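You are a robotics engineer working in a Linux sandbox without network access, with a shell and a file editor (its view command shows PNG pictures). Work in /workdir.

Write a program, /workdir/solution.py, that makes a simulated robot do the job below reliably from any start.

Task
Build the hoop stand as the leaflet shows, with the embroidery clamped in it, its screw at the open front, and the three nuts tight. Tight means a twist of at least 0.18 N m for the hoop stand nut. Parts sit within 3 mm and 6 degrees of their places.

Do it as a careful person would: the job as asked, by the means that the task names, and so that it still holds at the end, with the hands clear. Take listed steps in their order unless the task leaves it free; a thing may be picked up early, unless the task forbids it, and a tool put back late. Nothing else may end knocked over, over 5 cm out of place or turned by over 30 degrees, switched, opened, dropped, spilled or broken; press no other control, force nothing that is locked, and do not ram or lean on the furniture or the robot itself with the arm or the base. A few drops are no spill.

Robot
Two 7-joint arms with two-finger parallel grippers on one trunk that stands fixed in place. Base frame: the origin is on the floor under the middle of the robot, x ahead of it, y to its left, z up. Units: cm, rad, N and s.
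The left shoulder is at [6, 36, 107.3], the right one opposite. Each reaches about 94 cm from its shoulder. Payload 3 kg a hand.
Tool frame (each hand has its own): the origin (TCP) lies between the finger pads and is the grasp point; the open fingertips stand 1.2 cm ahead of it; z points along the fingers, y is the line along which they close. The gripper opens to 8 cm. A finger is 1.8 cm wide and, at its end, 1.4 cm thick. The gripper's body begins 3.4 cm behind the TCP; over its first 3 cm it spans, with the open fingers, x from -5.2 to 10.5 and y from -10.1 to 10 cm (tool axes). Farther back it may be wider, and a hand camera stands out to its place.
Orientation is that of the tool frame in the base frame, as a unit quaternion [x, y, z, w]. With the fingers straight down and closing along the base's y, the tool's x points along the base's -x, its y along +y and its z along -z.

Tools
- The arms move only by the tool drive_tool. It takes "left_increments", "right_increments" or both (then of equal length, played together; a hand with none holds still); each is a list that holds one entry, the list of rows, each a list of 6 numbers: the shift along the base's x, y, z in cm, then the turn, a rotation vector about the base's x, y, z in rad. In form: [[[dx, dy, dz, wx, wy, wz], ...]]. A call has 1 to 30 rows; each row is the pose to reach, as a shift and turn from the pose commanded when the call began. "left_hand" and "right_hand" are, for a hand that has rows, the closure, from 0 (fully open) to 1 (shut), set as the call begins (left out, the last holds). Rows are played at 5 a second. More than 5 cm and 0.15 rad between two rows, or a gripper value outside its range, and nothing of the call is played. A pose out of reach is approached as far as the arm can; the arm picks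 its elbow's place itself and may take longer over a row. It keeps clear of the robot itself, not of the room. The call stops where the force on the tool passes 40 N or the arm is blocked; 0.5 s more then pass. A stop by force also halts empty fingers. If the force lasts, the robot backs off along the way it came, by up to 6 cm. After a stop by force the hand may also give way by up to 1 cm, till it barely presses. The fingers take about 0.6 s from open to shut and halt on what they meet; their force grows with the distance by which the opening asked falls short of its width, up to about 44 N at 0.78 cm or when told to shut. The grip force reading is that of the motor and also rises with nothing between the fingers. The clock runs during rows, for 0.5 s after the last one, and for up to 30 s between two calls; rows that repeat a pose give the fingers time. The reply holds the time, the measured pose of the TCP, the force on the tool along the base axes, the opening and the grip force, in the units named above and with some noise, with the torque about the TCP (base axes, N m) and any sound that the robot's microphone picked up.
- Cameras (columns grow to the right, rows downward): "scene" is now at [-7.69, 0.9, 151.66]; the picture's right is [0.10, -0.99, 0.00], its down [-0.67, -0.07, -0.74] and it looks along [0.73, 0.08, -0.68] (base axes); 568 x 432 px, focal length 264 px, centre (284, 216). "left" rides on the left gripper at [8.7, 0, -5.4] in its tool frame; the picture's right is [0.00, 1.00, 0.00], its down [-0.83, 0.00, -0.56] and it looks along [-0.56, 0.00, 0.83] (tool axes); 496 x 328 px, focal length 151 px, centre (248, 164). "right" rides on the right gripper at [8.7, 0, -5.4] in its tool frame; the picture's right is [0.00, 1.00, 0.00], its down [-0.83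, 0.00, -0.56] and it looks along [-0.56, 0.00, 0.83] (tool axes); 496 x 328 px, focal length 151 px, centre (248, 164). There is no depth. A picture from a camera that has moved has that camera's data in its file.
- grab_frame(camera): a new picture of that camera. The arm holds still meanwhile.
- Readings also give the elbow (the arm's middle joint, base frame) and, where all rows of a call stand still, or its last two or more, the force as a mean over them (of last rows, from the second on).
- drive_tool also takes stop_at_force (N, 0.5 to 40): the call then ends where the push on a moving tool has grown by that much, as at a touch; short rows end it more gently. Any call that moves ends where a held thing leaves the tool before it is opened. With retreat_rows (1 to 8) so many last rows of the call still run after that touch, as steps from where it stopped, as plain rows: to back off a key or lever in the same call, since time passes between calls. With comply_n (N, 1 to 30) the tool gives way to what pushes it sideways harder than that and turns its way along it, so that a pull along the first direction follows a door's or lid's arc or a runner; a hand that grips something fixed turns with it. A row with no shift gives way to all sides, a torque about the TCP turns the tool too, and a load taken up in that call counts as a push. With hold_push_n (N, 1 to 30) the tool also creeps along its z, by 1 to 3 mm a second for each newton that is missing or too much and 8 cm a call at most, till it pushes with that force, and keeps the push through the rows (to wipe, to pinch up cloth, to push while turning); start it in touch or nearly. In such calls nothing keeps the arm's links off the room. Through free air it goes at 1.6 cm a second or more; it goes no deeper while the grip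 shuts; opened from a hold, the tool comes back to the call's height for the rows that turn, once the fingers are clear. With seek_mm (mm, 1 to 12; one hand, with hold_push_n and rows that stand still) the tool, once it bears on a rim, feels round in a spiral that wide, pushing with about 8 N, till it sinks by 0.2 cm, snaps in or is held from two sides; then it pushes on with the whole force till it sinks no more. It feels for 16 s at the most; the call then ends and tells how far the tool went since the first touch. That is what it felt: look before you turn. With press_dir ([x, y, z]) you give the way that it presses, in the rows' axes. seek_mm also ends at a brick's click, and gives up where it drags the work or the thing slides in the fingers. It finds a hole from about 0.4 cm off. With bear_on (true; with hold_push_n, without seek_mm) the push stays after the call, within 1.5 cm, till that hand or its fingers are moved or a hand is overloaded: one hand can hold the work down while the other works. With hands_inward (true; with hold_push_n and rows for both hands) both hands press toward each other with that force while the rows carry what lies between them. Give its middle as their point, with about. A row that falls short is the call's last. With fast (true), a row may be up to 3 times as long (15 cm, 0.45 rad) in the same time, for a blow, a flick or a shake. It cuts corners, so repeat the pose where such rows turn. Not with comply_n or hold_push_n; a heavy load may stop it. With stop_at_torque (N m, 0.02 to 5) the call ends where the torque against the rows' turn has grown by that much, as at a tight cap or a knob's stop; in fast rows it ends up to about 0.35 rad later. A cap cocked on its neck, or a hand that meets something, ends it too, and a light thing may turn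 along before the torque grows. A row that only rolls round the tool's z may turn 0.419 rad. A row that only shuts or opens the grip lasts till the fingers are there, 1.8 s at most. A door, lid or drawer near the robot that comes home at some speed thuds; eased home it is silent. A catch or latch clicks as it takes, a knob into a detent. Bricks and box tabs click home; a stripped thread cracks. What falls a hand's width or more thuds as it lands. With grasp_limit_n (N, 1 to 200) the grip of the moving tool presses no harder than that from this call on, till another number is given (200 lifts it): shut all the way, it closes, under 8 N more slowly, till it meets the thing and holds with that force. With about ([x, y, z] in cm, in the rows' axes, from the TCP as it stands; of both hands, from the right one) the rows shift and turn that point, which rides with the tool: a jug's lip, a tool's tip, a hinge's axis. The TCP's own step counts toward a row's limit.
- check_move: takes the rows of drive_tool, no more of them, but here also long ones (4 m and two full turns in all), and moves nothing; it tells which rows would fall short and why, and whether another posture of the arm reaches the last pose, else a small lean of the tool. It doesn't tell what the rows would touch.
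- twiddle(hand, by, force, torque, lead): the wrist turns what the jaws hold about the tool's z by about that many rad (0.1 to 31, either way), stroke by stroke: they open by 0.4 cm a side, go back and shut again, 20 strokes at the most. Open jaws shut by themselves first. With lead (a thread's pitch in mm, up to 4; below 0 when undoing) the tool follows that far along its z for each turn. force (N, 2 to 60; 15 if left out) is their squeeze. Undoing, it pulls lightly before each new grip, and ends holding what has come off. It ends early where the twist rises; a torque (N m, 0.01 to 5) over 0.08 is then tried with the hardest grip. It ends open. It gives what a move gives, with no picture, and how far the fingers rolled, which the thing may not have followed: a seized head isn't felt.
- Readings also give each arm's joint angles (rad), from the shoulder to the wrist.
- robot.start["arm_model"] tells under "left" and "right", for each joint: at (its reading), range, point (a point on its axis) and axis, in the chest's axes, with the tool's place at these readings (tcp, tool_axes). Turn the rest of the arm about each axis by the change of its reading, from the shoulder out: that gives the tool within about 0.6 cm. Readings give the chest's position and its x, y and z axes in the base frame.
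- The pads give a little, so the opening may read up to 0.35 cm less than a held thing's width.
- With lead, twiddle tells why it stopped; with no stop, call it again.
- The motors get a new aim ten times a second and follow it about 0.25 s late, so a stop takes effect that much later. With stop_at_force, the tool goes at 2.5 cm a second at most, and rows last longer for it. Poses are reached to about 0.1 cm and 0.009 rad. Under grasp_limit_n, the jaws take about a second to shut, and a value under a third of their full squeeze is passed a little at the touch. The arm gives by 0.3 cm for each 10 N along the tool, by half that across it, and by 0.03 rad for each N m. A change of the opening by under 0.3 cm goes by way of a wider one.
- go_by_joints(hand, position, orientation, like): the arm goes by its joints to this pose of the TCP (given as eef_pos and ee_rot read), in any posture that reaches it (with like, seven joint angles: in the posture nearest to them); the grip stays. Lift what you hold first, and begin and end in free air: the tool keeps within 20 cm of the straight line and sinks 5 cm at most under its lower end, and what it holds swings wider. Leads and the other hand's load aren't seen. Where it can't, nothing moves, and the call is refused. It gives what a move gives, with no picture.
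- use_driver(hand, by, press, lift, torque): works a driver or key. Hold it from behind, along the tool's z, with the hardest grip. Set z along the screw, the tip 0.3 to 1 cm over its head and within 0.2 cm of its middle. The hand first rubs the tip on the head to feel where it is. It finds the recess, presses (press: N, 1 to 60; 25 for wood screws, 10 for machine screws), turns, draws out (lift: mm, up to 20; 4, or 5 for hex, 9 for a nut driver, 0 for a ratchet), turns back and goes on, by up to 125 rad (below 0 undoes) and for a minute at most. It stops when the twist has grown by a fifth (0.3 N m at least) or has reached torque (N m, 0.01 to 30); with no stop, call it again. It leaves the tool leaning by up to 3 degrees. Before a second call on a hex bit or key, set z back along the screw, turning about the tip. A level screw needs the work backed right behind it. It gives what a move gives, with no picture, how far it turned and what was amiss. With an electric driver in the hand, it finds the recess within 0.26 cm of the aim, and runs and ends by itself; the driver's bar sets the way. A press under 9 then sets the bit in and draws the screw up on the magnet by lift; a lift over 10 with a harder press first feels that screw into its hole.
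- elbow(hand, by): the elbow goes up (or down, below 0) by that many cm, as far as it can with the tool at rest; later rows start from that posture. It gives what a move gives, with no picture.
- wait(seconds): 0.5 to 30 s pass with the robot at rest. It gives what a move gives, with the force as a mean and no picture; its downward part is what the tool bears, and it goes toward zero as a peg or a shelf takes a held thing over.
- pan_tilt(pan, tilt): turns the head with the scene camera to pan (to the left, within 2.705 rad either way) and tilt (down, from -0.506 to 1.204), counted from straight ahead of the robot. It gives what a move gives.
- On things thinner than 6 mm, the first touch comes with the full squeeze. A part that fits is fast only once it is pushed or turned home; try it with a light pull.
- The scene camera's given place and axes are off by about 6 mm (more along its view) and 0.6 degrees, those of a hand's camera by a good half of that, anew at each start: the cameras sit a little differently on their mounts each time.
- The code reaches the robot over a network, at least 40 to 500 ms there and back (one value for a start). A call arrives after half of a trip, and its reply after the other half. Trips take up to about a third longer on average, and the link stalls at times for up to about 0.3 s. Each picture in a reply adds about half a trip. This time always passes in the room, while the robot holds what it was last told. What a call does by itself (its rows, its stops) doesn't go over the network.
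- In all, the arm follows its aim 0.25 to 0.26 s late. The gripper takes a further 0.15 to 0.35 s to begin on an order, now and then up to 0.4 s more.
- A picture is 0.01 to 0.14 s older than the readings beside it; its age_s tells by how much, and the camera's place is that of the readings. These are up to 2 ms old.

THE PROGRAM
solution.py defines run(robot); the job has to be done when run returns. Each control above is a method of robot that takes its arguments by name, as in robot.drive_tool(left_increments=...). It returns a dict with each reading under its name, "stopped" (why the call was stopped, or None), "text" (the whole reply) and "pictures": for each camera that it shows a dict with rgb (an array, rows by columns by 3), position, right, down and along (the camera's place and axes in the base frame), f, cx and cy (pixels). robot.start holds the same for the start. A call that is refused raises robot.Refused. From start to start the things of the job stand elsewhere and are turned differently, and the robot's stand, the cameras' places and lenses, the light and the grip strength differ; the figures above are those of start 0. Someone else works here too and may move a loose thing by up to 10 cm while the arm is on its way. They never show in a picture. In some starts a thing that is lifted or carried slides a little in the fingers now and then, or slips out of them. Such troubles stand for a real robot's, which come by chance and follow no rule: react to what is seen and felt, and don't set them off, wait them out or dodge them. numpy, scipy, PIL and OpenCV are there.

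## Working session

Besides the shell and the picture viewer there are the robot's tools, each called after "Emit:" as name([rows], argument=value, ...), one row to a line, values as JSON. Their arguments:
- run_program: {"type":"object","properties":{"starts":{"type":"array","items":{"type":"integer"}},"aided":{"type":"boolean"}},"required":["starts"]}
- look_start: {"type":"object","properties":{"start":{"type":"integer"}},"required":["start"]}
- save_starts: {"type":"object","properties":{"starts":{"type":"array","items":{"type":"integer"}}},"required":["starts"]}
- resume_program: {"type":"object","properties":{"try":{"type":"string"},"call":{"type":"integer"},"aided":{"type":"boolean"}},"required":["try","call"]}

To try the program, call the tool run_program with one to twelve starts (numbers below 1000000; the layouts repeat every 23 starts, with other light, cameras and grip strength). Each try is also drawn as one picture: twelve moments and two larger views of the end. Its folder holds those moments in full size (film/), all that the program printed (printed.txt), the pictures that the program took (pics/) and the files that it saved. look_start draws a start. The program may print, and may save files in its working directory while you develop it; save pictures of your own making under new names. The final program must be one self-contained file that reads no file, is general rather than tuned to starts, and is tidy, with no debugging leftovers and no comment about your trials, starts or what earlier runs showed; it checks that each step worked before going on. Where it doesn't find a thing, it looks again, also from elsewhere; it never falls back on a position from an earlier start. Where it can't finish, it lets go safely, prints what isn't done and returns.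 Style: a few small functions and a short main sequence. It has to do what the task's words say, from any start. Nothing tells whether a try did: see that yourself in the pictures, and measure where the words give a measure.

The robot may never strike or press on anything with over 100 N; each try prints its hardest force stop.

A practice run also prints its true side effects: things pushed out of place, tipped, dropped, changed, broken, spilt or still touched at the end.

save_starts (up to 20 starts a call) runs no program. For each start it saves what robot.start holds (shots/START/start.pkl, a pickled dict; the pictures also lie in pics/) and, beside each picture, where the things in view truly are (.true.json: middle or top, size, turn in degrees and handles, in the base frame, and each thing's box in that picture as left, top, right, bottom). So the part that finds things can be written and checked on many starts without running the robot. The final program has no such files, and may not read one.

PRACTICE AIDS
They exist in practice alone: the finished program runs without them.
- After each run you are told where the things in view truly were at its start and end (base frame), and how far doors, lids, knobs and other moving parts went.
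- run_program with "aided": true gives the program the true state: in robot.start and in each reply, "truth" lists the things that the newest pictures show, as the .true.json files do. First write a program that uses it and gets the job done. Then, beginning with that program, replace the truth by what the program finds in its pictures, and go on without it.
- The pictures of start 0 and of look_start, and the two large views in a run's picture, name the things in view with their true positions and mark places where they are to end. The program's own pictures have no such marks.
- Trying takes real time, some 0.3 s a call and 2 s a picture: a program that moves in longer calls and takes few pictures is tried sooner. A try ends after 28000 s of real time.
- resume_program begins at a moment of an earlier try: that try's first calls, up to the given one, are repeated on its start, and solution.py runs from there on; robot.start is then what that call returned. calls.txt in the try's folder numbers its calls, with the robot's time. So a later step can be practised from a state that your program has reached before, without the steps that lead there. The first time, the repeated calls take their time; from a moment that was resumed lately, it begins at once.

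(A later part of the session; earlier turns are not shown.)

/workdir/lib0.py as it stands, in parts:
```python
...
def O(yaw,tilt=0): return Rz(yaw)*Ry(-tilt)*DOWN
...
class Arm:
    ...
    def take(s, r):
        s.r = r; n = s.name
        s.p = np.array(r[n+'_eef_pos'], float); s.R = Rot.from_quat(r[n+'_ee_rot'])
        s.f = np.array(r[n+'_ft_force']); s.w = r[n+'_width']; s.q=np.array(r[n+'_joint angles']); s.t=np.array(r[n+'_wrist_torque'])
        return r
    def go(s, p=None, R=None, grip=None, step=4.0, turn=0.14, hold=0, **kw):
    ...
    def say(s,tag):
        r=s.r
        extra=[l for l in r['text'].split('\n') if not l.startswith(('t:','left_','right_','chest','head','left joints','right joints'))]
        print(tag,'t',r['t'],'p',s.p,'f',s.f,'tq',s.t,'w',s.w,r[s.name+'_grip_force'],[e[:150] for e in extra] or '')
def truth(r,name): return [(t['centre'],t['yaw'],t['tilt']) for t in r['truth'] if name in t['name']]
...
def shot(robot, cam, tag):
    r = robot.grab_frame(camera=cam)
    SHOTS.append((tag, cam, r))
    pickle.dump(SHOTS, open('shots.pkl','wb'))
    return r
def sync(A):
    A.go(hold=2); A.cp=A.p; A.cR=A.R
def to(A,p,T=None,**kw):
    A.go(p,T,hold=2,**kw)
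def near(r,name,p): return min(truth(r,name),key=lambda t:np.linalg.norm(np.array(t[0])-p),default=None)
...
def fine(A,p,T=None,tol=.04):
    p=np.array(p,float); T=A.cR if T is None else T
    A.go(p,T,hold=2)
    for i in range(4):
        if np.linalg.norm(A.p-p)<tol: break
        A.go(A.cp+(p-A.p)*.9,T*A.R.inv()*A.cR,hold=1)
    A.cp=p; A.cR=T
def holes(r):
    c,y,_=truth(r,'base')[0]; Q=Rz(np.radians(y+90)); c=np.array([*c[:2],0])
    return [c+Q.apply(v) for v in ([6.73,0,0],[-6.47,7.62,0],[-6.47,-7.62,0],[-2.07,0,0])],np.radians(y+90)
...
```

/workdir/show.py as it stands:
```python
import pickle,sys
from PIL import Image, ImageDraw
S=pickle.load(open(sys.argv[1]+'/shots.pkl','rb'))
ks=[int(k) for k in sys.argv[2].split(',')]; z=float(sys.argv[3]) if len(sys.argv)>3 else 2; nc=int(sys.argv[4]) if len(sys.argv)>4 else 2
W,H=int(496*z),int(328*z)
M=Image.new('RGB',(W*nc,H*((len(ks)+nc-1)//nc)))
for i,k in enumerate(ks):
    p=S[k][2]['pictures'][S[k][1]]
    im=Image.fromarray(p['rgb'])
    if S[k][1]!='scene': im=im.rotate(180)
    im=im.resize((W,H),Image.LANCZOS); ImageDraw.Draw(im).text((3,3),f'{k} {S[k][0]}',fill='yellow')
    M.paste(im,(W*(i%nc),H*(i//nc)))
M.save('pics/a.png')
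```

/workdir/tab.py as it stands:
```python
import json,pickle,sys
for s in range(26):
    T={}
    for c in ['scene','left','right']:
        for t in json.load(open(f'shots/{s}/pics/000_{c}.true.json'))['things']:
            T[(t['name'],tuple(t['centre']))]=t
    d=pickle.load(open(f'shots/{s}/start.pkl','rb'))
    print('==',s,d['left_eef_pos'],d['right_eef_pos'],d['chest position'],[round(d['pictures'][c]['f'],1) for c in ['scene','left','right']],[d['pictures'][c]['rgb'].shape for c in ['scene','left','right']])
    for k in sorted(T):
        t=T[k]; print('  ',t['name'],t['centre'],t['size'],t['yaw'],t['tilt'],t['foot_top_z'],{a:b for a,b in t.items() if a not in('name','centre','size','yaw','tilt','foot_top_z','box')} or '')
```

View /workdir/start0/pics/000_scene.png

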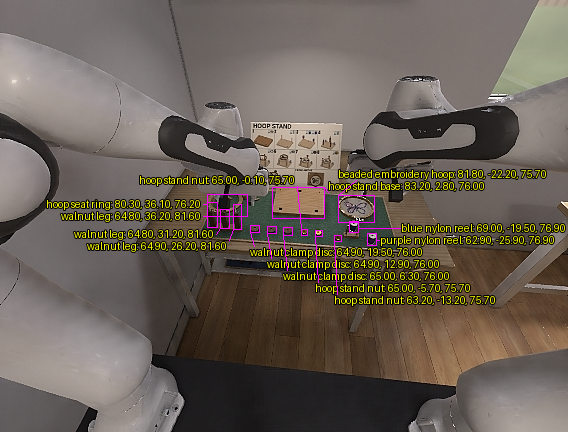

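```bash
cd /workdir && cat > ex9.py <<'EOF'
def get(A,p,T,open_,name):
    p=np.array(p,float); z=T.apply([0,0,1])
    to(A,p+z*(p[2]-94)/-z[2],T,grip=1-open_/8); to(A,p-3*z); print(near(shot(A.robot,A.name,'pre '+name),name,A.p),A.p); fine(A,p,T); A.go(grip=1); A.say('grip'); A.go(p+[0,0,1.5],step=.5); to(A,p+z*(p[2]-94)/-z[2]); print(near(shot(A.robot,A.name,'held '+name),name,A.p),A.p)
def run(robot):
    L, R = Arm(robot,'left'), Arm(robot,'right'); sync(L); sync(R)
    H,a=holes(shot(robot,'left','pre'))
    to(L,[55,32,102],O(0))
    T=O(-.2,.55); h=H[2]
    get(R,[65.5,-5.9,76.6],T,4.5,'nut')
    to(R,[74,-28,94]); to(R,[74,-28,79]); R.go([74,-28,76],step=.2,stop_at_force=3); R.go(grip=.4); R.go(R.cp+[0,0,5]); sync(R)
    T=O(0)
    c=near(shot(robot,'right','pre'),'nut',R.p)[0]
    get(R,[c[0],c[1],76.5],T,4.5,'nut')
    to(R,h+[0,0,94]); fine(R,h+[0,0,91.5],T); print(near(shot(robot,'right','over'),'nut',R.p),R.p)
    R.go(h+[0,0,89.2],step=.1,stop_at_force=3); print('down',R.p,near(R.r,'nut',R.p))
    R.go(hold=5,hold_push_n=5); R.say('push'); print(near(R.r,'nut',R.p))
    for i in range(10):
        r=R.take(robot.twiddle(hand='right',by=6.28,force=15,torque=.25,lead=.8)); R.say('tw'); print('  ',near(R.r,'nut',R.p),near(R.r,'leg',R.p),truth(R.r,'base'))
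        if r['stopped']: print(r['stopped'])
        if 'twist' in r['text']: print(r['text'][-500:]); break
    R.cp=R.p;R.cR=R.R; R.go(R.cp+[0,0,4]); sync(R); print(near(shot(robot,'right','after'),'nut',R.p))
EOF
cat lib0.py ex9.py > solution.py; sed -n 205,212p runs/012_start5/calls.txt | cut -c1-200
```

```text
205 346.2 s drive_tool
206 347.4 s drive_tool
207 348.7 s drive_tool
208 349.0 s grab_frame
209 352.3 s drive_tool
210 355.3 s drive_tool
211 357.3 s drive_tool
212 358.5 s drive_tool
```

Emit:
resume_program(try="012_start5", call=208, aided=true)

```text
start 5: the program ran to its end; ended at 440 s after 53 calls; force stops 0; side effects: none; picture: runs/013_start5/film.png
truly, at the start (base frame, cm): hoop stand base middle [83.7, 2.5, 76.0], turned -90.0 degrees; walnut leg middle [65.5, 36.0, 81.6], turned -90.0 degrees; walnut leg middle [65.5, 31.0, 81.6], turned -90.0 degrees; walnut leg middle [65.5, 26.0, 81.6], turned -90.0 degrees; hoop seat ring middle [81.5, 28.0, 77.0], turned -90.0 degrees; beaded embroidery hoop middle [82.2, -22.5, 75.7], turned -90.0 degrees; walnut clamp disc middle [65.5, 19.3, 76.0], turned -90.0 degrees; walnut clamp disc middle [65.5, 12.7, 76.0], turned -90.0 degrees; walnut clamp disc middle [65.5, 6.1, 76.0], turned -90.0 degrees; brass spool pin middle [65.5, -16.7, 78.1], turned -90.0 degrees; purple nylon reel middle [61.3, -17.8, 76.9], turned 74.0 degrees; brass spool pin middle [65.5, -20.7, 78.1], turned -90.0 degrees; blue nylon reel middle [59.8, -34.1, 76.9], turned -27.0 degrees; hoop stand nut middle [65.5, -0.3, 75.7], turned -90.0 degrees; hoop stand nut middle [65.5, -5.9, 75.7], turned -90.0 degrees; hoop stand nut middle [65.5, -11.5, 75.7], turned -90.0 degrees
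truly, at the end (base frame, cm): hoop stand base middle [77.5, 4.1, 76.0], turned -90.0 degrees; walnut leg middle [71.0, 11.7, 82.3], turned -89.0 degrees; walnut leg middle [71.0, -3.5, 82.3], turned -90.0 degrees; walnut leg middle [84.2, 4.1, 82.3], turned -89.0 degrees; hoop seat ring middle [76.5, 4.0, 86.2], turned -90.0 degrees; beaded embroidery hoop middle [75.0, 3.8, 86.6], turned -90.0 degrees; walnut clamp disc middle [84.2, 4.1, 87.8], turned -92.0 degrees; walnut clamp disc middle [71.0, 11.7, 87.8], turned -88.0 degrees; walnut clamp disc middle [71.0, -3.5, 87.8], turned -92.0 degrees; brass spool pin middle [65.5, -16.7, 78.1], turned -90.0 degrees; purple nylon reel middle [61.3, -17.8, 76.9], turned 74.0 degrees; brass spool pin middle [65.5, -20.7, 78.1], turned -90.0 degrees; blue nylon reel middle [59.8, -34.1, 76.9], turned -28.0 degrees; hoop stand nut middle [65.5, -0.3, 75.7], turned -90.0 degrees; hoop stand nut middle [66.6, -26.7, 75.7], turned -90.0 degrees; hoop stand nut middle [65.5, -11.5, 75.7], turned -90.0 degrees
he jaws are shut, and hold nothing
tw t 421.2 p [70.94 -3.57 90.19] f [0.4 0.1 0.9] tq [-0.01  0.    0.03] w 0.0 29.6 ['fingers rolled: 0.0', 'strokes: 0', 'stopped: the jaws are shut, and hold nothing']
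   ([71.0, -3.5, 87.8], -92.0, 0) ([71.0, -3.5, 82.3], -90.0, 0) [([77.5, 4.1, 76.0], -90.0, 0)]
the jaws are shut, and hold nothing
tw t 423.7 p [70.94 -3.57 90.19] f [ 0.1 -0.5  0.7] tq [-0.01 -0.01 -0.01] w 0.0 29.6 ['fingers rolled: 0.0', 'strokes: 0', 'stopped: the jaws are shut, and hold nothing']
   ([71.0, -3.5, 87.8], -92.0, 0) ([71.0, -3.5, 82.3], -90.0, 0) [([77.5, 4.1, 76.0], -90.0, 0)]
the jaws are shut, and hold nothing
tw t 426.1 p [70.94 -3.57 90.19] f [0.4 0.  0. ] tq [-0.03 -0.03  0.  ] w 0.0 29.4 ['fingers rolled: 0.0', 'strokes: 0', 'stopped: the jaws are shut, and hold nothing']
   ([71.0, -3.5, 87.8], -92.0, 0) ([71.0, -3.5, 82.3], -90.0, 0) [([77.5, 4.1, 76.0], -90.0, 0)]
the jaws are shut, and hold nothing
tw t 428.3 p [70.94 -3.57 90.19] f [ 0.  -0.2  0.2] tq [-0.01  0.01 -0.01] w 0.0 29.4 ['fingers rolled: 0.0', 'strokes: 0', 'stopped: the jaws are shut, and hold nothing']
   ([71.0, -3.5, 87.8], -92.0, 0) ([71.0, -3.5, 82.3], -90.0, 0) [([77.5, 4.1, 76.0], -90.0, 0)]
the jaws are shut, and hold nothing
tw t 430.6 p [70.94 -3.57 90.19] f [ 0.4 -0.3  0.3] tq [ 0.01 -0.02 -0.04] w 0.0 29.5 ['fingers rolled: 0.0', 'strokes: 0', 'stopped: the jaws are shut, and hold nothing']
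   ([71.0, -3.5, 87.8], -92.0, 0) ([71.0, -3.5, 82.3], -90.0, 0) [([77.5, 4.1, 76.0], -90.0, 0)]
the jaws are shut, and hold nothing
tw t 432.9 p [70.94 -3.57 90.19] f [-0.1 -0.9 -0.2] tq [ 0.03  0.05 -0.03] w 0.0 29.4 ['fingers rolled: 0.0', 'strokes: 0', 'stopped: the jaws are shut, and hold nothing']
   ([71.0, -3.5, 87.8], -92.0, 0) ([71.0, -3.5, 82.3], -90.0, 0) [([77.5, 4.1, 76.0], -90.0, 0)]
the jaws are shut, and hold nothing
tw t 435.1 p [70.94 -3.57 90.19] f [-0.5 -1.1  0.3] tq [ 0.    0.   -0.03] w 0.0 29.4 ['fingers rolled: 0.0', 'strokes: 0', 'stopped: the jaws are shut, and hold nothing']
   ([71.0, -3.5, 87.8], -92.0, 0) ([71.0, -3.5, 82.3], -90.0, 0) [([77.5, 4.1, 76.0], -90.0, 0)]
the jaws are shut, and hold nothing
tw t 437.4 p [70.94 -3.57 90.19] f [ 0.8 -0.3  0.5] tq [ 0.   -0.01  0.02] w 0.0 29.1 ['fingers rolled: 0.0', 'strokes: 0', 'stopped: the jaws are shut, and hold nothing']
   ([71.0, -3.5, 87.8], -92.0, 0) ([71.0, -3.5, 82.3], -90.0, 0) [([77.5, 4.1, 76.0], -90.0, 0)]
the jaws are shut, and hold nothing
([71.0, -3.5, 87.8], -92.0, 0)
```

```bash
cd /workdir && head -14 runs/013_start5/printed.txt; cat runs/013_start5/calls.txt | sed -n 209,250p | tr '\n' ';'; python3 show.py runs/013_start5 1,2,3,4 1.5 2
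```

```text
([65.5, -5.9, 75.7], -90.0, 0) [64.05 -5.58 79.25]
grip t 370.0 p [65.47 -5.87 76.6 ] f [ 0.4 -1.  -0.1] tq [ 0.01  0.02 -0.01] w 2.44 38.5 
([55.0, -3.8, 92.9], -89.0, 0) [55.03 -3.78 93.86]
([66.6, -26.7, 75.7], -90.0, 0) [ 73.84 -27.89  79.47]
grip t 395.0 p [ 73.91 -28.    76.52] f [ 0.2 -0.4 -1. ] tq [-0.01 -0.01  0.04] w 0.0 29.6 
([66.6, -26.7, 75.7], -90.0, 0) [ 73.95 -28.11  94.08]
([71.1, -3.5, 87.8], -92.0, 0) [70.99 -3.53 91.47]
down [70.91 -3.58 90.19] ([71.0, -3.5, 87.8], -92.0, 0)
push t 414.3 p [70.91 -3.57 90.18] f [ 1.  -1.3  4.2] tq [-0.02 -0.07  0.03] w 0.0 29.2 
([71.0, -3.5, 87.8], -92.0, 0)
tw t 416.7 p [70.94 -3.58 90.19] f [0.3 0.4 1. ] tq [0.01 0.   0.05] w 0.0 29.4 ['fingers rolled: 0.0', 'strokes: 0', 'stopped: the jaws are shut, and hold nothing']
   ([71.0, -3.5, 87.8], -92.0, 0) ([71.0, -3.5, 82.3], -90.0, 0) [([77.5, 4.1, 76.0], -90.0, 0)]
the jaws are shut, and hold nothing
tw t 418.9 p [70.94 -3.57 90.19] f [-0.2  0.2 -0.3] tq [ 0.02 -0.01 -0.02] w 0.0 29.3 ['fingers rolled: 0.0', 'strokes: 0', 'stopped: the jaws are shut, and hold nothing']
209 350.9 s drive_tool;210 352.4 s drive_tool;211 352.6 s grab_frame;212 356.0 s drive_tool;213 359.2 s drive_tool;214 361.4 s drive_tool;215 361.6 s grab_frame;216 363.1 s drive_tool;217 364.4 s drive_tool;218 365.5 s drive_tool;219 366.7 s drive_tool;220 367.9 s drive_tool;221 370.0 s drive_tool;222 371.4 s drive_tool;223 373.6 s drive_tool;224 373.9 s grab_frame;225 376.8 s drive_tool;226 378.8 s drive_tool;227 382.4 s drive_tool;228 383.8 s drive_tool;229 385.0 s drive_tool;230 386.5 s drive_tool;231 386.7 s grab_frame;232 389.0 s drive_tool;233 391.1 s drive_tool;234 391.3 s grab_frame;235 392.9 s drive_tool;236 395.0 s drive_tool;237 396.4 s drive_tool;238 398.6 s drive_tool;239 398.9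 s grab_frame;240 401.6 s drive_tool;241 403.1 s drive_tool;242 404.3 s drive_tool;243 405.5 s drive_tool;244 406.7 s drive_tool;245 407.9 s drive_tool;246 408.1 s grab_frame;247 412.3 s drive_tool;248 414.3 s drive_tool;249 416.7 s twiddle;250 418.9 s twiddle;
```

View /workdir/pics/a.png

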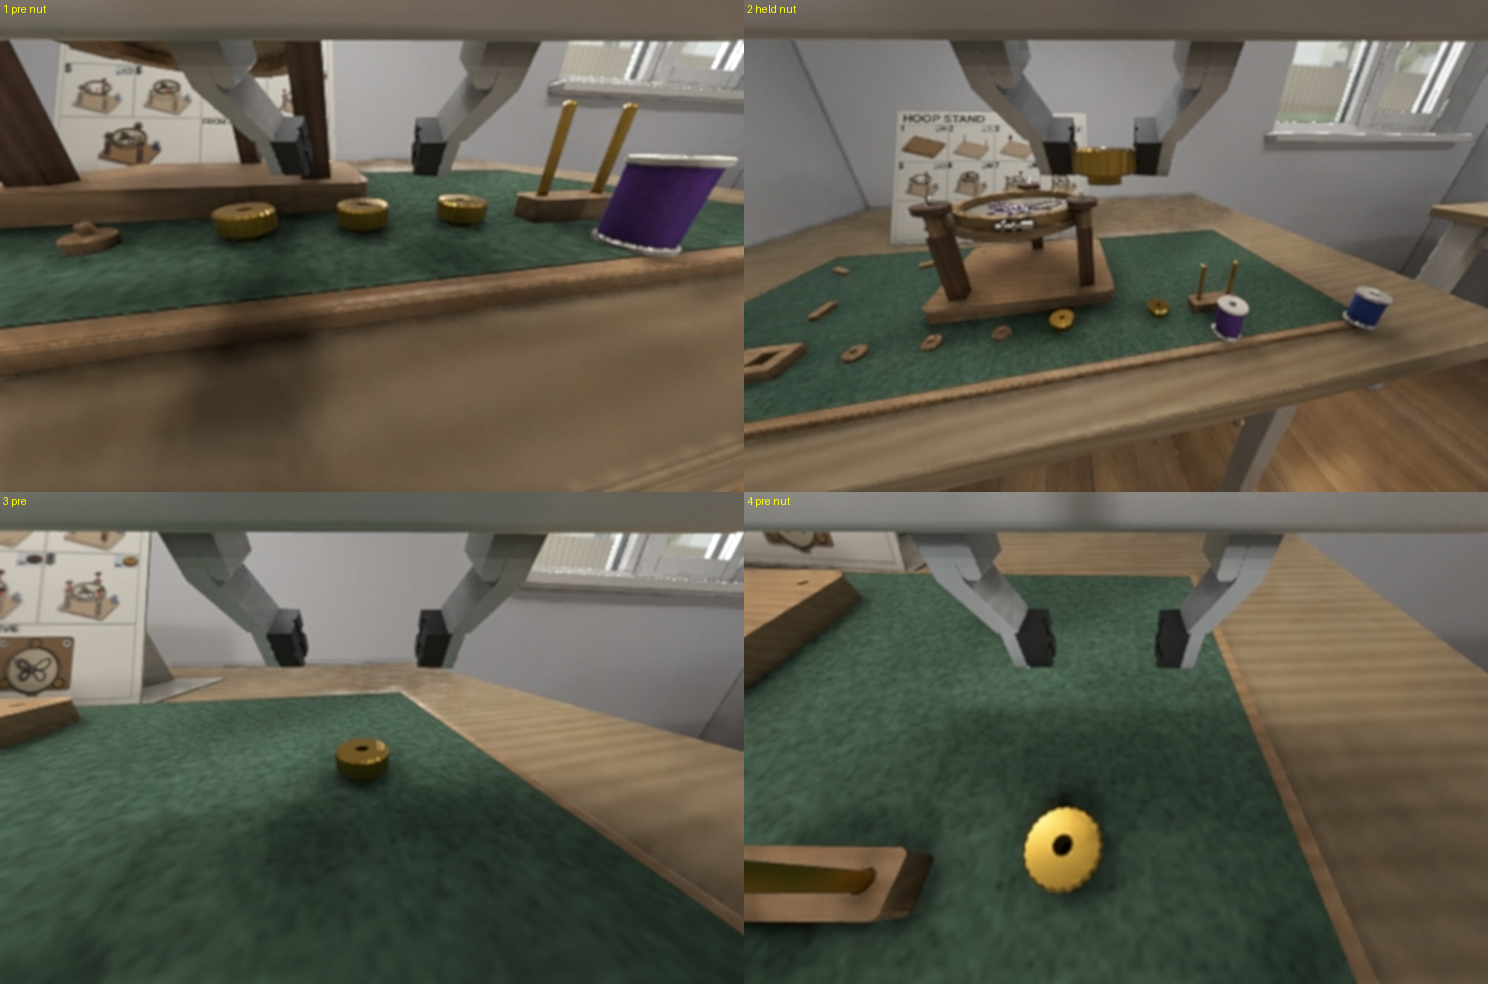

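```bash
cd /workdir && cat > ex9.py <<'EOF'
def get(A,p,T,open_,name):
    p=np.array(p,float); z=T.apply([0,0,1])
    to(A,p+z*(p[2]-94)/-z[2],T,grip=1-open_/8); to(A,p-3*z); print(near(shot(A.robot,A.name,'pre '+name),name,A.p),A.p); fine(A,p,T); A.go(grip=1); A.say('grip'); A.go(p+[0,0,1.5],step=.5); to(A,p+z*(p[2]-94)/-z[2]); print(near(shot(A.robot,A.name,'held '+name),name,A.p),A.p)
def run(robot):
    L, R = Arm(robot,'left'), Arm(robot,'right'); sync(L); sync(R)
    h=np.array([71.03,-3.52,0])
    to(R,[74,-28,94])
    T=O(1.57)
    get(R,[66.6,-26.7,76.5],T,4,'nut')
    T=O(.3)
    to(R,h+[0,0,94],T); fine(R,h+[0,0,91.5],T); print(near(shot(robot,'right','over'),'stand nut',R.p),R.p)
    R.go(h+[0,0,89.2],step=.1,stop_at_force=3); print('down',R.p,near(R.r,'stand nut',R.p))
    R.go(hold=5,hold_push_n=5); R.say('push'); print(near(R.r,'stand nut',R.p))
    for i in range(10):
        r=R.take(robot.twiddle(hand='right',by=6.28,force=15,torque=.25,lead=.8)); R.say('tw'); print('  ',near(R.r,'stand nut',R.p),near(R.r,'leg',R.p),truth(R.r,'base'))
        if r['stopped']: print(r['stopped']); break
    R.cp=R.p;R.cR=R.R; R.go(R.cp+[0,0,4]); sync(R); print(near(shot(robot,'right','after'),'stand nut',R.p))
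EOF
cat lib0.py ex9.py > solution.py
```

```text
(no output)
```

Emit:
resume_program(try="013_start5", call=234, aided=true)

```text
start 5: the program ran to its end; ended at 748 s after 37 calls; force stops 0; side effects: none; picture: runs/014_start5/film.png
truly, at the start (base frame, cm): hoop stand base middle [83.7, 2.5, 76.0], turned -90.0 degrees; walnut leg middle [65.5, 36.0, 81.6], turned -90.0 degrees; walnut leg middle [65.5, 31.0, 81.6], turned -90.0 degrees; walnut leg middle [65.5, 26.0, 81.6], turned -90.0 degrees; hoop seat ring middle [81.5, 28.0, 77.0], turned -90.0 degrees; beaded embroidery hoop middle [82.2, -22.5, 75.7], turned -90.0 degrees; walnut clamp disc middle [65.5, 19.3, 76.0], turned -90.0 degrees; walnut clamp disc middle [65.5, 12.7, 76.0], turned -90.0 degrees; walnut clamp disc middle [65.5, 6.1, 76.0], turned -90.0 degrees; brass spool pin middle [65.5, -16.7, 78.1], turned -90.0 degrees; purple nylon reel middle [61.3, -17.8, 76.9], turned 74.0 degrees; brass spool pin middle [65.5, -20.7, 78.1], turned -90.0 degrees; blue nylon reel middle [59.8, -34.1, 76.9], turned -27.0 degrees; hoop stand nut middle [65.5, -0.3, 75.7], turned -90.0 degrees; hoop stand nut middle [65.5, -5.9, 75.7], turned -90.0 degrees; hoop stand nut middle [65.5, -11.5, 75.7], turned -90.0 degrees
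truly, at the end (base frame, cm): hoop stand base middle [77.5, 4.1, 76.0], turned -90.0 degrees; walnut leg middle [71.0, 11.8, 82.3], turned -89.0 degrees; walnut leg middle [70.9, -3.5, 82.3], turned -94.0 degrees; walnut leg middle [84.2, 4.1, 82.3], turned -89.0 degrees; hoop seat ring middle [76.3, 4.1, 86.2], turned -90.0 degrees; beaded embroidery hoop middle [74.8, 3.7, 86.6], turned -90.0 degrees; walnut clamp disc middle [84.1, 4.1, 87.8], turned -91.0 degrees; walnut clamp disc middle [70.9, 11.7, 87.8], turned -89.0 degrees; walnut clamp disc middle [70.9, -3.5, 87.8], turned -92.0 degrees; brass spool pin middle [65.5, -16.7, 78.1], turned -90.0 degrees; purple nylon reel middle [61.3, -17.8, 76.9], turned 74.0 degrees; brass spool pin middle [65.5, -20.7, 78.1], turned -90.0 degrees; blue nylon reel middle [59.8, -34.1, 76.9], turned -28.0 degrees; hoop stand nut middle [65.5, -0.3, 75.7], turned -90.0 degrees; hoop stand nut middle [70.9, -3.5, 88.9], turned 172.0 degrees; hoop stand nut middle [65.5, -11.5, 75.7], turned -90.0 degrees
1 -26.78  93.88]
([71.1, -3.5, 90.7], -166.0, 1) [71.06 -3.49 91.49]
down [71.05 -3.5  90.32] ([71.1, -3.5, 89.5], -166.0, 1)
push t 428.4 p [71.09 -3.48 90.32] f [-0.9 -1.2  2.2] tq [-0.04  0.02 -0.02] w 2.49 38.1 
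([71.1, -3.5, 89.5], -166.0, 1)
tw t 458.2 p [71.06 -3.46 90.19] f [ 0.4  0.  -0.3] tq [0.02 0.01 0.02] w 4.06 0.1 ['fingers rolled: 6.283', 'strokes: 4']
   ([71.0, -3.5, 89.4], -165.0, 0) ([71.0, -3.5, 82.3], -93.0, 0) [([77.5, 4.1, 76.0], -90.0, 0)]
tw t 488.5 p [71.03 -3.56 90.14] f [-1.   0.3  0.3] tq [ 0.04 -0.01  0.01] w 3.96 0.0 ['fingers rolled: 6.283', 'strokes: 4']
   ([71.0, -3.5, 89.3], -164.0, 0) ([71.0, -3.5, 82.3], -93.0, 0) [([77.5, 4.1, 76.0], -90.0, 0)]
tw t 518.7 p [71.02 -3.57 90.15] f [ 0.2  0.2 -0.4] tq [0.   0.04 0.  ] w 4.06 0.1 ['fingers rolled: 6.283', 'strokes: 4']
   ([71.0, -3.5, 89.2], -162.0, 0) ([71.0, -3.5, 82.3], -93.0, 0) [([77.5, 4.1, 76.0], -90.0, 0)]
tw t 549.1 p [70.85 -3.56 90.08] f [ 0.7 -0.2  0.8] tq [0.02 0.   0.01] w 3.93 0.1 ['fingers rolled: 6.283', 'strokes: 4']
   ([71.0, -3.5, 89.1], -160.0, 0) ([71.0, -3.5, 82.3], -93.0, 0) [([77.5, 4.1, 76.0], -90.0, 0)]
tw t 579.8 p [70.79 -3.55 90.06] f [-0.2  0.   0.1] tq [0.02 0.02 0.  ] w 4.02 0.2 ['fingers rolled: 6.283', 'strokes: 4']
   ([71.0, -3.5, 89.0], -149.0, 0) ([71.0, -3.5, 82.3], -93.0, 0) [([77.5, 4.1, 76.0], -90.0, 0)]
tw t 610.6 p [70.94 -3.6  90.04] f [ 0.5 -0.6  0.3] tq [-0.01  0.02 -0.01] w 3.91 0.0 ['fingers rolled: 6.283', 'strokes: 4']
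   ([71.0, -3.5, 88.9], -147.0, 0) ([71.0, -3.5, 82.3], -94.0, 0) [([77.5, 4.1, 76.0], -90.0, 0)]
tw t 644.4 p [70.91 -3.54 90.13] f [ 0.1 -0.2 -0.3] tq [ 0.02 -0.02 -0.01] w 3.91 0.1 ['fingers rolled: 6.283', 'strokes: 4']
   ([71.0, -3.5, 88.9], 175.0, 0) ([71.0, -3.5, 82.3], -94.0, 0) [([77.5, 4.1, 76.0], -90.0, 0)]
tw t 678.9 p [70.99 -3.56 90.21] f [-0.4  0.7 -0.6] tq [ 0.02  0.02 -0.02] w 3.91 0.0 ['fingers rolled: 6.283', 'strokes: 4']
   ([70.9, -3.5, 88.9], 174.0, 0) ([70.9, -3.5, 82.3], -94.0, 0) [([77.5, 4.1, 76.0], -90.0, 0)]
tw t 712.3 p [70.94 -3.61 90.21] f [ 0.5 -0.4  0.3] tq [ 0.01  0.02 -0.02] w 3.91 0.0 ['fingers rolled: 6.283', 'strokes: 4']
   ([70.9, -3.5, 88.9], 173.0, 0) ([70.9, -3.5, 82.3], -94.0, 0) [([77.5, 4.1, 76.0], -90.0, 0)]
tw t 745.5 p [70.86 -3.7  90.19] f [0.2 0.3 0.4] tq [ 0.01 -0.03  0.02] w 4.03 0.1 ['fingers rolled: 6.283', 'strokes: 4']
   ([70.9, -3.5, 88.9], 172.0, 0) ([70.9, -3.5, 82.3], -94.0, 0) [([77.5, 4.1, 76.0], -90.0, 0)]
([70.9, -3.5, 88.9], 172.0, 0)
```

```bash
cd /workdir && tail -18 runs/014_start5/calls.txt | tr '\n' ';'; cat > ex10.py <<'EOF'
def run(robot):
    R = Arm(robot,'right'); sync(R); print(R.q, R.R.as_euler('xyz'))
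    h=np.array([71.0,-3.5,0]); y=.9
    fine(R,h+[0,0,89.7],O(y)); shot(robot,'right','a')
    R.go(grip=1); R.go(hold=3); R.say('grip')
    for i in range(16):
        y-=.1; R.go(R=O(y),hold=3); R.say('t'); print('  ',near(R.r,'stand nut',R.p),near(R.r,'leg',R.p)[1],truth(R.r,'base')[0][1], R.R.as_euler('xyz')[2].round(3))
    R.go(grip=.5); R.go(R.cp+[0,0,4]); sync(R); print(near(shot(robot,'right','after'),'stand nut',R.p))
EOF
cat lib0.py ex10.py > solution.py
```

```text
254 421.4 s drive_tool;255 422.6 s drive_tool;256 422.9 s grab_frame;257 426.4 s drive_tool;258 428.4 s drive_tool;259 458.2 s twiddle;260 488.5 s twiddle;261 518.7 s twiddle;262 549.1 s twiddle;263 579.8 s twiddle;264 610.6 s twiddle;265 644.4 s twiddle;266 678.9 s twiddle;267 712.3 s twiddle;268 745.5 s twiddle;269 746.5 s drive_tool;270 747.9 s drive_tool;271 748.2 s grab_frame;
```

Emit:
resume_program(try="014_start5", call=264, aided=true)

```text
start 5: the program ran to its end; ended at 647 s after 25 calls; force stops 0; side effects: none; picture: runs/015_start5/film.png
truly, at the start (base frame, cm): hoop stand base middle [83.7, 2.5, 76.0], turned -90.0 degrees; walnut leg middle [65.5, 36.0, 81.6], turned -90.0 degrees; walnut leg middle [65.5, 31.0, 81.6], turned -90.0 degrees; walnut leg middle [65.5, 26.0, 81.6], turned -90.0 degrees; hoop seat ring middle [81.5, 28.0, 77.0], turned -90.0 degrees; beaded embroidery hoop middle [82.2, -22.5, 75.7], turned -90.0 degrees; walnut clamp disc middle [65.5, 19.3, 76.0], turned -90.0 degrees; walnut clamp disc middle [65.5, 12.7, 76.0], turned -90.0 degrees; walnut clamp disc middle [65.5, 6.1, 76.0], turned -90.0 degrees; brass spool pin middle [65.5, -16.7, 78.1], turned -90.0 degrees; purple nylon reel middle [61.3, -17.8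, 76.9], turned 74.0 degrees; brass spool pin middle [65.5, -20.7, 78.1], turned -90.0 degrees; blue nylon reel middle [59.8, -34.1, 76.9], turned -27.0 degrees; hoop stand nut middle [65.5, -0.3, 75.7], turned -90.0 degrees; hoop stand nut middle [65.5, -5.9, 75.7], turned -90.0 degrees; hoop stand nut middle [65.5, -11.5, 75.7], turned -90.0 degrees
truly, at the end (base frame, cm): hoop stand base middle [77.4, 4.2, 76.0], turned -91.0 degrees; walnut leg middle [71.0, 11.9, 82.3], turned -91.0 degrees; walnut leg middle [70.8, -3.3, 82.3], turned -94.0 degrees; walnut leg middle [84.1, 4.1, 82.3], turned -90.0 degrees; hoop seat ring middle [76.3, 4.2, 86.2], turned -91.0 degrees; beaded embroidery hoop middle [74.9, 3.9, 86.6], turned -91.0 degrees; walnut clamp disc middle [84.1, 4.1, 87.8], turned -92.0 degrees; walnut clamp disc middle [71.0, 11.9, 87.8], turned -89.0 degrees; walnut clamp disc middle [70.7, -3.4, 87.8], turned -93.0 degrees; brass spool pin middle [65.5, -16.7, 78.1], turned -90.0 degrees; purple nylon reel middle [61.3, -17.8, 76.9], turned 74.0 degrees; brass spool pin middle [65.5, -20.7, 78.1], turned -90.0 degrees; blue nylon reel middle [59.8, -34.1, 76.9], turned -28.0 degrees; hoop stand nut middle [65.5, -0.3, 75.7], turned -90.0 degrees; hoop stand nut middle [70.8, -3.3, 88.9], turned 157.0 degrees; hoop stand nut middle [65.5, -11.5, 75.7], turned -90.0 degrees
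[ 0.349  0.737  0.136  1.431 -0.059  0.977  0.175] [ 3.1   -0.006 -2.832]
grip t 617.4 p [71.01 -3.49 89.74] f [ 0.4  0.2 -0.3] tq [-0.02 -0.03  0.03] w 2.47 38.2 
t t 619.0 p [71.02 -3.5  89.74] f [-0.1  0.3 -0.5] tq [ 0.03 -0.01  0.01] w 2.47 38.0 
   ([71.0, -3.5, 88.9], -152.0, 0) -94.0 -90.0 -2.334
t t 620.6 p [71.02 -3.5  89.74] f [ 0.9 -0.6 -0.5] tq [ 0.   -0.01  0.01] w 2.44 38.2 
   ([71.0, -3.5, 88.9], -158.0, 0) -94.0 -90.0 -2.433
t t 622.2 p [71.03 -3.51 89.74] f [ 0.9  0.6 -0.1] tq [-0.04 -0.02  0.  ] w 2.44 37.6 
   ([71.0, -3.5, 88.9], -164.0, 0) -94.0 -90.0 -2.539
t t 623.8 p [71.03 -3.5  89.73] f [ 0.9 -0.3 -0.3] tq [ 0.   -0.01  0.07] w 2.44 37.9 
   ([71.0, -3.5, 88.9], -169.0, 0) -94.0 -90.0 -2.636
t t 625.4 p [71.01 -3.52 89.73] f [0.3 0.4 0.2] tq [-0.02  0.04  0.13] w 2.44 38.3 
   ([71.0, -3.5, 88.9], -174.0, 0) -94.0 -90.0 -2.737
t t 626.9 p [71.02 -3.51 89.73] f [ 0.3 -0.7 -0.5] tq [-0.02  0.    0.11] w 2.44 38.3 
   ([71.0, -3.5, 88.9], -179.0, 0) -94.0 -90.0 -2.836
t t 628.5 p [71.03 -3.5  89.73] f [ 1.4 -3.4 -0.3] tq [-0.07 -0.03  0.1 ] w 2.44 38.2 
   ([71.0, -3.5, 88.9], 176.0, 0) -94.0 -90.0 -2.933
t t 630.1 p [71.01 -3.48 89.73] f [ 0.3 -0.3  0.3] tq [-0.01  0.04  0.21] w 2.44 37.7 
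   ([70.9, -3.5, 88.9], 172.0, 0) -94.0 -90.0 -3.031
t t 631.6 p [71.01 -3.5  89.73] f [ 0.7 -0.6 -0.6] tq [-0.03  0.02  0.25] w 2.44 37.9 
   ([70.9, -3.5, 88.9], 167.0, 0) -95.0 -90.0 -3.128
t t 633.3 p [71.02 -3.54 89.73] f [-0.1 -0.4 -0.4] tq [ 0.01 -0.03  0.33] w 2.44 38.5 
   ([70.9, -3.5, 88.9], 162.0, 0) -95.0 -90.0 3.054
t t 634.8 p [70.94 -3.42 89.71] f [-2.2  1.   0.7] tq [0.03 0.04 0.34] w 2.44 37.6 
   ([70.8, -3.4, 88.9], 158.0, 0) -96.0 -91.0 2.957
t t 636.5 p [71.01 -3.55 89.71] f [-0.2  1.5  1.1] tq [ 0.03 -0.01  0.31] w 2.49 38.1 
   ([70.8, -3.5, 88.9], 156.0, 1) -96.0 -91.0 2.855
t t 638.1 p [71.01 -3.5  89.71] f [0.1 0.5 0.3] tq [0.07 0.04 0.28] w 2.48 38.3 
   ([70.8, -3.4, 88.9], 156.0, 0) -96.0 -91.0 2.753
t t 639.8 p [71.01 -3.47 89.69] f [ 0.7  0.7 -0.5] tq [0.02 0.03 0.16] w 2.52 37.8 
   ([70.7, -3.3, 88.9], 156.0, 0) -95.0 -91.0 2.649
t t 641.5 p [71.01 -3.46 89.69] f [-0.2  0.4 -0.3] tq [-0.04  0.02  0.06] w 2.47 38.1 
   ([70.8, -3.3, 88.9], 157.0, 0) -95.0 -91.0 2.547
t t 643.1 p [71.   -3.49 89.69] f [ 0.5 -0.4 -0.3] tq [0.01 0.03 0.25] w 2.46 37.8 
   ([70.8, -3.3, 88.9], 156.0, 0) -96.0 -91.0 2.452
([70.8, -3.3, 88.9], 157.0, 0)
```

```bash
cd /workdir && python3 -c "
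import pickle,numpy as np
d=pickle.load(open('shots/0/start.pkl','rb'))
for h in ['left','right']:
    m=d['arm_model'][h]
    print(h, m.keys() if hasattr(m,'keys') else '')
    for j in m['joints']: print('  ',j)
    print(m['tcp'],m['tool_axes'])
print(d.keys())
import json
print(json.load(open('shots/8/pics/000_scene.true.json'))['things'][:2])
"; cat > ex10.py <<'EOF'
def run(robot):
    R = Arm(robot,'right'); sync(R); T=O(.3)
    h=np.array([71.03,-3.52,0]); shot(robot,'right','a')
    for off in [.45,.35,.27,.2,.13,.06]:
        fine(R,h+[0,off,91.2],T); fine(R,h+[0,off,90.75],T)
        R.go(h+[0,off,89.9],step=.08,stop_at_force=2.5); R.go(hold=3); R.say(f'down {off}'); print('   ',near(R.r,'stand nut',R.p),near(R.r,'leg',R.p), R.r['stopped'])
        R.go(R.cp+[0,0,.7],step=.2,hold=2); R.say('up'); print('   ',near(R.r,'stand nut',R.p),near(R.r,'leg',R.p)); R.cp=R.p
EOF
cat lib0.py ex10.py > solution.py
```

```text
left dict_keys(['at', 'range', 'point', 'axis', 'slides', 'tcp', 'tool_axes'])Traceback (most recent call last):
  File "<string>", line 7, in <module>
    for j in m['joints']: print('  ',j)
             ~^^^^^^^^^^
KeyError: 'joints'
```

Emit:
resume_program(try="014_start5", call=256, aided=true)

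```text
start 5: the program ran to its end; ended at 523 s after 71 calls; force stops 0; side effects: hst nut is still touched; picture: runs/016_start5/film.png
truly, at the start (base frame, cm): hoop stand base middle [83.7, 2.5, 76.0], turned -90.0 degrees; walnut leg middle [65.5, 36.0, 81.6], turned -90.0 degrees; walnut leg middle [65.5, 31.0, 81.6], turned -90.0 degrees; walnut leg middle [65.5, 26.0, 81.6], turned -90.0 degrees; hoop seat ring middle [81.5, 28.0, 77.0], turned -90.0 degrees; beaded embroidery hoop middle [82.2, -22.5, 75.7], turned -90.0 degrees; walnut clamp disc middle [65.5, 19.3, 76.0], turned -90.0 degrees; walnut clamp disc middle [65.5, 12.7, 76.0], turned -90.0 degrees; walnut clamp disc middle [65.5, 6.1, 76.0], turned -90.0 degrees; brass spool pin middle [65.5, -16.7, 78.1], turned -90.0 degrees; purple nylon reel middle [61.3, -17.8, 76.9], turned 74.0 degrees; brass spool pin middle [65.5, -20.7, 78.1], turned -90.0 degrees; blue nylon reel middle [59.8, -34.1, 76.9], turned -27.0 degrees; hoop stand nut middle [65.5, -0.3, 75.7], turned -90.0 degrees; hoop stand nut middle [65.5, -5.9, 75.7], turned -90.0 degrees; hoop stand nut middle [65.5, -11.5, 75.7], turned -90.0 degrees
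truly, at the end (base frame, cm): hoop stand base middle [77.5, 4.1, 76.0], turned -90.0 degrees; walnut leg middle [71.0, 11.8, 82.3], turned -89.0 degrees; walnut leg middle [71.1, -3.5, 83.0], turned -90.0 degrees; walnut leg middle [84.2, 4.1, 82.3], turned -89.0 degrees; hoop seat ring middle [76.5, 4.2, 86.4], turned -90.0 degrees; beaded embroidery hoop middle [75.0, 3.9, 86.9], turned -90.0 degrees; walnut clamp disc middle [84.3, 4.2, 87.8], turned -91.0 degrees; walnut clamp disc middle [71.0, 11.8, 87.8], turned -88.0 degrees; walnut clamp disc middle [71.1, -3.4, 88.5], turned -91.0 degrees; brass spool pin middle [65.5, -16.7, 78.1], turned -90.0 degrees; purple nylon reel middle [61.3, -17.8, 76.9], turned 74.0 degrees; brass spool pin middle [65.5, -20.7, 78.1], turned -90.0 degrees; blue nylon reel middle [59.8, -34.1, 76.9], turned -28.0 degrees; hoop stand nut middle [65.5, -0.3, 75.7], turned -90.0 degrees; hoop stand nut middle [71.1, -3.4, 90.2], turned -177.0 degrees; hoop stand nut middle [65.5, -11.5, 75.7], turned -90.0 degrees
down 0.45 t 437.4 p [71.09 -3.04 90.46] f [-0.6  0.8  0.2] tq [-0.03  0.    0.03] w 2.44 37.8 
    ([71.1, -3.0, 89.7], -177.0, 0) ([71.0, -3.5, 82.3], -90.0, 0) None
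up t 439.4 p [71.04 -3.06 91.17] f [-0.2 -0.1 -0.1] tq [-0.01 -0.02 -0.02] w 2.44 37.8 
    ([71.1, -3.0, 90.3], -177.0, 0) ([71.0, -3.5, 82.3], -90.0, 0)
down 0.35 t 451.8 p [71.07 -3.08 90.46] f [0.5 1.  0.4] tq [0.   0.01 0.03] w 2.44 37.5 
    ([71.1, -3.1, 89.7], -177.0, 0) ([71.0, -3.5, 82.3], -90.0, 0) None
up t 453.8 p [71.05 -3.2  91.12] f [ 0.7  0.1 -0.6] tq [0.01 0.   0.03] w 2.44 37.9 
    ([71.1, -3.2, 90.3], -177.0, 0) ([71.0, -3.5, 82.3], -90.0, 0)
down 0.27 t 466.1 p [71.03 -3.26 90.46] f [-0.5  0.4  0.6] tq [ 0.    0.03 -0.03] w 2.44 37.6 
    ([71.1, -3.3, 89.7], -177.0, 0) ([71.0, -3.5, 82.3], -90.0, 0) None
up t 468.1 p [71.04 -3.28 91.11] f [-0.6  0.3 -0.7] tq [ 0.02 -0.01  0.03] w 2.44 37.9 
    ([71.1, -3.3, 90.3], -177.0, 0) ([71.0, -3.5, 82.3], -90.0, 0)
down 0.2 t 484.4 p [70.99 -3.37 90.33] f [-0.4  0.  -0.2] tq [-0.04  0.01  0.03] w 2.44 37.5 
    ([71.0, -3.4, 89.5], -177.0, 1) ([71.0, -3.4, 82.3], -90.0, 1) None
up t 486.3 p [70.97 -3.37 90.99] f [ 0.   0.5 -1.3] tq [ 0.    0.   -0.02] w 2.44 38.4 
    ([71.0, -3.3, 90.2], -177.0, 1) ([71.0, -3.4, 83.0], -90.0, 1)
down 0.13 t 502.7 p [71.   -3.48 90.32] f [-0.6 -0.7 -0.1] tq [-0.02 -0.02  0.  ] w 2.44 37.9 
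    ([71.0, -3.4, 89.5], -177.0, 0) ([71.0, -3.5, 82.3], -90.0, 0) None
up t 504.7 p [71.02 -3.42 90.96] f [ 0.2 -0.2 -1.5] tq [-0.1   0.06  0.  ] w 2.44 37.6 
    ([71.1, -3.4, 90.1], -177.0, 0) ([71.1, -3.4, 83.0], -90.0, 0)
down 0.06 t 521.1 p [71.14 -3.46 90.32] f [-1.7 -0.5  0.5] tq [-0.02  0.01  0.01] w 2.44 38.0 
    ([71.2, -3.4, 89.5], -177.0, 1) ([71.1, -3.5, 82.3], -90.0, 1) None
up t 523.0 p [71.1  -3.47 90.97] f [ 0.7  0.3 -0.8] tq [ 0.02  0.05 -0.01] w 2.44 38.7 
    ([71.1, -3.4, 90.2], -177.0, 1) ([71.1, -3.5, 83.0], -90.0, 1)
```

```bash
cd /workdir && python3 -c "
import pickle,numpy as np
np.set_printoptions(suppress=True,precision=2,linewidth=150)
d=pickle.load(open('shots/0/start.pkl','rb'))
for h in ['left','right']:
    m=d['arm_model'][h]
    print(np.c_[m['at'],m['range'],m['point'],m['axis']], m['tcp'])
print(d.keys())
import json
print([t for t in json.load(open('shots/8/pics/000_scene.true.json'))['things'] if 'blue' in t['name']])
"; python3 tab.py 2>/dev/null | grep -E "==|base|ring|reel|hoop \[" | awk '/==/{printf "\n%s:",$2; next}{s=$0; sub(/^ +/,"",s); split(s,a,"["); n=split(a[1],w," "); split(a[2],c,"]"); split(a[3],d,"]"); printf " %s(%s)%s", substr(w[1]=="hoop"?w[n]:w[1],1,4), c[1], d[2]}' | sed 's/, /,/g' | head -25; python3 meas.py
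```

```text
[[ 0.22 -2.86  2.86  6.   36.    0.    0.    0.   -1.  ]
 [-0.11 -1.73  1.73  6.   36.    0.    0.22  0.97  0.  ]
 [ 0.09 -2.86  2.86  2.66 36.76 31.41  0.11 -0.02 -0.99]
 [ 2.37  0.1   3.04 10.47 34.26 32.3   0.3   0.95  0.01]
 [ 0.01 -2.86  2.86 43.77 23.8  14.3  -0.74  0.23  0.63]
 [ 0.88 -0.58  3.12 43.77 23.8  14.3   0.3   0.95  0.  ]
 [ 0.3  -3.65  2.08 52.18 21.19  3.6  -0.    0.    1.  ]] [52.18, 21.19, -6.4]
[[  0.24  -2.86   2.86   6.   -36.     0.     0.     0.     1.  ]
 [ -0.23  -1.73   1.73   6.   -36.     0.    -0.23   0.97   0.  ]
 [  0.11  -2.86   2.86  -1.07 -37.71  30.75  -0.22  -0.05   0.97]
 [  2.3    0.1    3.04   6.47 -34.94  32.64  -0.34   0.94  -0.03]
 [  0.03  -2.86   2.86  42.01 -22.43  21.56   0.83   0.29  -0.48]
 [  1.07  -0.58   3.12  42.01 -22.43  21.56  -0.33   0.95   0.  ]
 [  0.33  -3.65   2.08  50.33 -19.56  10.86   0.     0.    -1.  ]] [50.33, -19.56, 0.86]
dict_keys(['stopped', 'text', 't', 'left_eef_pos', 'left_ee_rot', 'left_ft_force', 'left_wrist_torque', 'left_width', 'left_grip_force', 'left_joint angles', 'left_elbow', 'right_eef_pos', 'right_ee_rot', 'right_ft_force', 'right_wrist_torque', 'right_width', 'right_grip_force', 'right_joint angles', 'right_elbow', 'chest position', 'chest axes', 'head pan, tilt', 'pictures', 'arm_model'])
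[{'name': 'blue nylon reel', 'centre': [75.2, -43.6, 75.3], 'size': [2.8, 2.7, 3.8], 'yaw': 170.0, 'tilt': 90, 'foot_top_z': [73.4, 77.2], 'box': [352, 219, 361, 225]}]

0: bead(81.8,-22.2,75.7) -90.0 0  blue(69.0,-19.5,76.9) 101.0 0  ring(80.3,36.1,76.2) 80.0 0  base(83.2,2.8,76.0) -90.0 0  purp(62.9,-25.9,76.9) 176.0 0 
1: bead(82.2,-32.5,75.7) -90.0 0  blue(70.9,-18.2,76.9) 29.0 0  ring(81.5,18.0,77.0) -90.0 0  base(83.7,-7.5,76.0) -90.0 0  purp(69.5,-35.9,76.9) -114.0 0 
2: bead(82.2,-22.5,75.7) -90.0 0  blue(57.1,-27.1,75.9) -25.0 0  ring(81.5,28.0,77.0) -90.0 0  base(83.7,2.5,76.0) -90.0 0  purp(68.9,-21.1,76.9) -13.0 0 
3: bead(82.2,-32.5,75.7) -90.0 0  blue(65.8,-45.1,76.9) 38.0 0  ring(81.5,18.0,77.0) -90.0 0  base(83.7,-7.5,76.0) -90.0 0  purp(60.1,-17.2,76.9) -118.0 0 
4: bead(83.1,-24.0,75.7) 92.0 0  blue(78.0,-35.9,76.9) -150.0 0  ring(78.4,37.7,76.6) -82.0 4  base(83.7,2.5,76.0) -90.0 0  purp(71.2,0.1,76.9) -28.0 0 
5: bead(82.2,-22.5,75.7) -90.0 0  blue(59.8,-34.1,76.9) -27.0 0  ring(81.5,28.0,77.0) -90.0 0  base(83.7,2.5,76.0) -90.0 0  purp(61.3,-17.8,76.9) 74.0 0 
6: bead(82.2,-22.5,75.7) -90.0 0  blue(70.1,0.0,76.9) 83.0 0  ring(79.1,38.4,76.6) 160.0 8  base(83.7,2.5,76.0) -90.0 0  purp(73.2,-34.5,76.9) 78.0 0 
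7: bead(82.2,-32.5,75.7) -90.0 0  blue(66.4,-48.6,75.9) 135.0 0  ring(78.7,14.2,77.0) 0.0 5  base(79.8,-9.6,76.0) -98.0 0  purp(61.4,-44.7,76.9) -59.0 0 
8: bead(87.2,-27.5,75.7) -90.0 0  blue(75.2,-43.6,75.3) 170.0 90  ring(86.9,26.8,76.5) -84.0 3  base(83.9,-2.7,76.0) -93.0 0  purp(81.1,-39.9,76.9) 83.0 0 
9: bead(83.1,-25.3,75.7) -89.0 0  blue(70.1,-45.4,75.9) 140.0 0  ring(81.4,31.5,76.2) -1.0 0  base(83.7,-2.5,76.0) -90.0 0  purp(57.7,-28.2,75.9) 26.0 0 
10: bead(82.2,-27.5,75.7) -90.0 0  blue(57.5,-18.4,75.9) -85.0 0  ring(80.2,31.6,76.5) -93.0 3  base(83.7,-2.5,76.0) -90.0 0  purp(82.2,-39.7,76.9) 47.0 0 
11: bead(82.2,-17.5,75.7) -90.0 0  blue(69.7,-3.5,76.9) 103.0 0  ring(77.7,37.7,77.0) 3.0 0  base(83.7,7.5,76.0) -90.0 0  purp(70.9,-33.6,75.9) 156.0 0 
12: bead(81.6,-10.8,75.7) -98.0 0  blue(76.9,-29.9,75.3) 9.0 90  ring(79.9,46.0,76.5) 25.0 3  base(79.4,15.4,76.0) 80.0 0  purp(64.6,-18.5,76.9) 129.0 0 
13: bead(82.2,-17.5,75.7) -90.0 0  blue(80.5,-6.8,76.9) 126.0 0  ring(79.3,43.2,76.2) -5.0 0  base(83.7,7.5,76.0) -90.0 0  purp(70.3,-10.4,76.9) 20.0 0 
14: bead(87.2,-32.5,75.7) -90.0 0  blue(65.8,-36.6,76.9) 52.0 0  ring(84.1,22.2,77.0) -94.0 5  base(88.7,-7.5,76.0) -90.0 0  purp(77.1,-11.2,76.9) 82.0 0 
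15: bead(86.8,-12.5,75.7) -89.0 0  blue(70.8,-30.1,75.9) -73.0 0  ring(83.1,50.4,76.3) -85.0 8  base(88.1,12.5,76.0) -89.0 0  purp(65.8,-24.1,76.9) -156.0 0 
16: bead(82.2,-22.5,75.7) -90.0 0  blue(60.3,-39.9,75.3) 171.0 90  ring(76.9,37.2,76.2) -90.0 0  base(83.7,2.5,76.0) -90.0 0  purp(63.1,-24.2,76.9) -107.0 0 
17: bead(82.2,-22.5,75.7) -90.0 0  blue(69.7,-19.3,76.9) 59.0 0  ring(80.4,30.9,76.7) 165.0 3  base(83.7,2.5,76.0) -90.0 0  purp(60.5,-19.8,76.9) 158.0 0 
18: bead(82.2,-22.5,75.7) -90.0 0  blue(68.9,-22.5,76.9) 131.0 0  ring(80.2,33.5,76.2) 101.0 0  base(83.7,2.5,76.0) -90.0 0  purp(63.6,-24.2,76.9) 64.0 0 
19: bead(82.1,-33.7,75.7) -90.0 0  blue(57.4,-11.0,75.9) -156.0 0  ring(81.6,28.8,76.3) 17.0 5  base(83.6,-8.7,76.0) -90.0 0  purp(57.6,-35.5,75.9) 117.0 0 
20: bead(82.2,-22.5,75.7) -90.0 0  blue(61.3,-23.7,76.9) -67.0 0  ring(82.4,36.9,76.2) 89.0 0  base(83.7,2.5,76.0) -90.0 0  purp(69.6,-33.2,76.9) 144.0 0 
21: bead(83.2,-14.0,75.7) 4.0 0  blue(57.1,-28.0,75.9) -91.0 0  ring(78.8,44.5,76.4) -163.0 8  base(83.7,7.5,76.0) -90.0 0  purp(81.0,-26.7,76.9) 101.0 0 
22: bead(82.2,-22.5,75.7) -90.0 0  blue(60.3,-1.3,76.9) -94.0 0  ring(81.5,28.0,77.0) -90.0 0  base(83.7,2.5,76.0) -90.0 0  purp(70.2,-11.4,76.9) -69.0 0 
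23: bead(81.8,-22.3,75.7) -90.0 0  blue(69.0,-19.5,76.9) 101.0 0  ring(80.3,36.1,76.2) 80.0 0  base(83.2,2.7,76.0) -90.0 0  purp(62.9,-25.9,76.9) 176.0 0 
```

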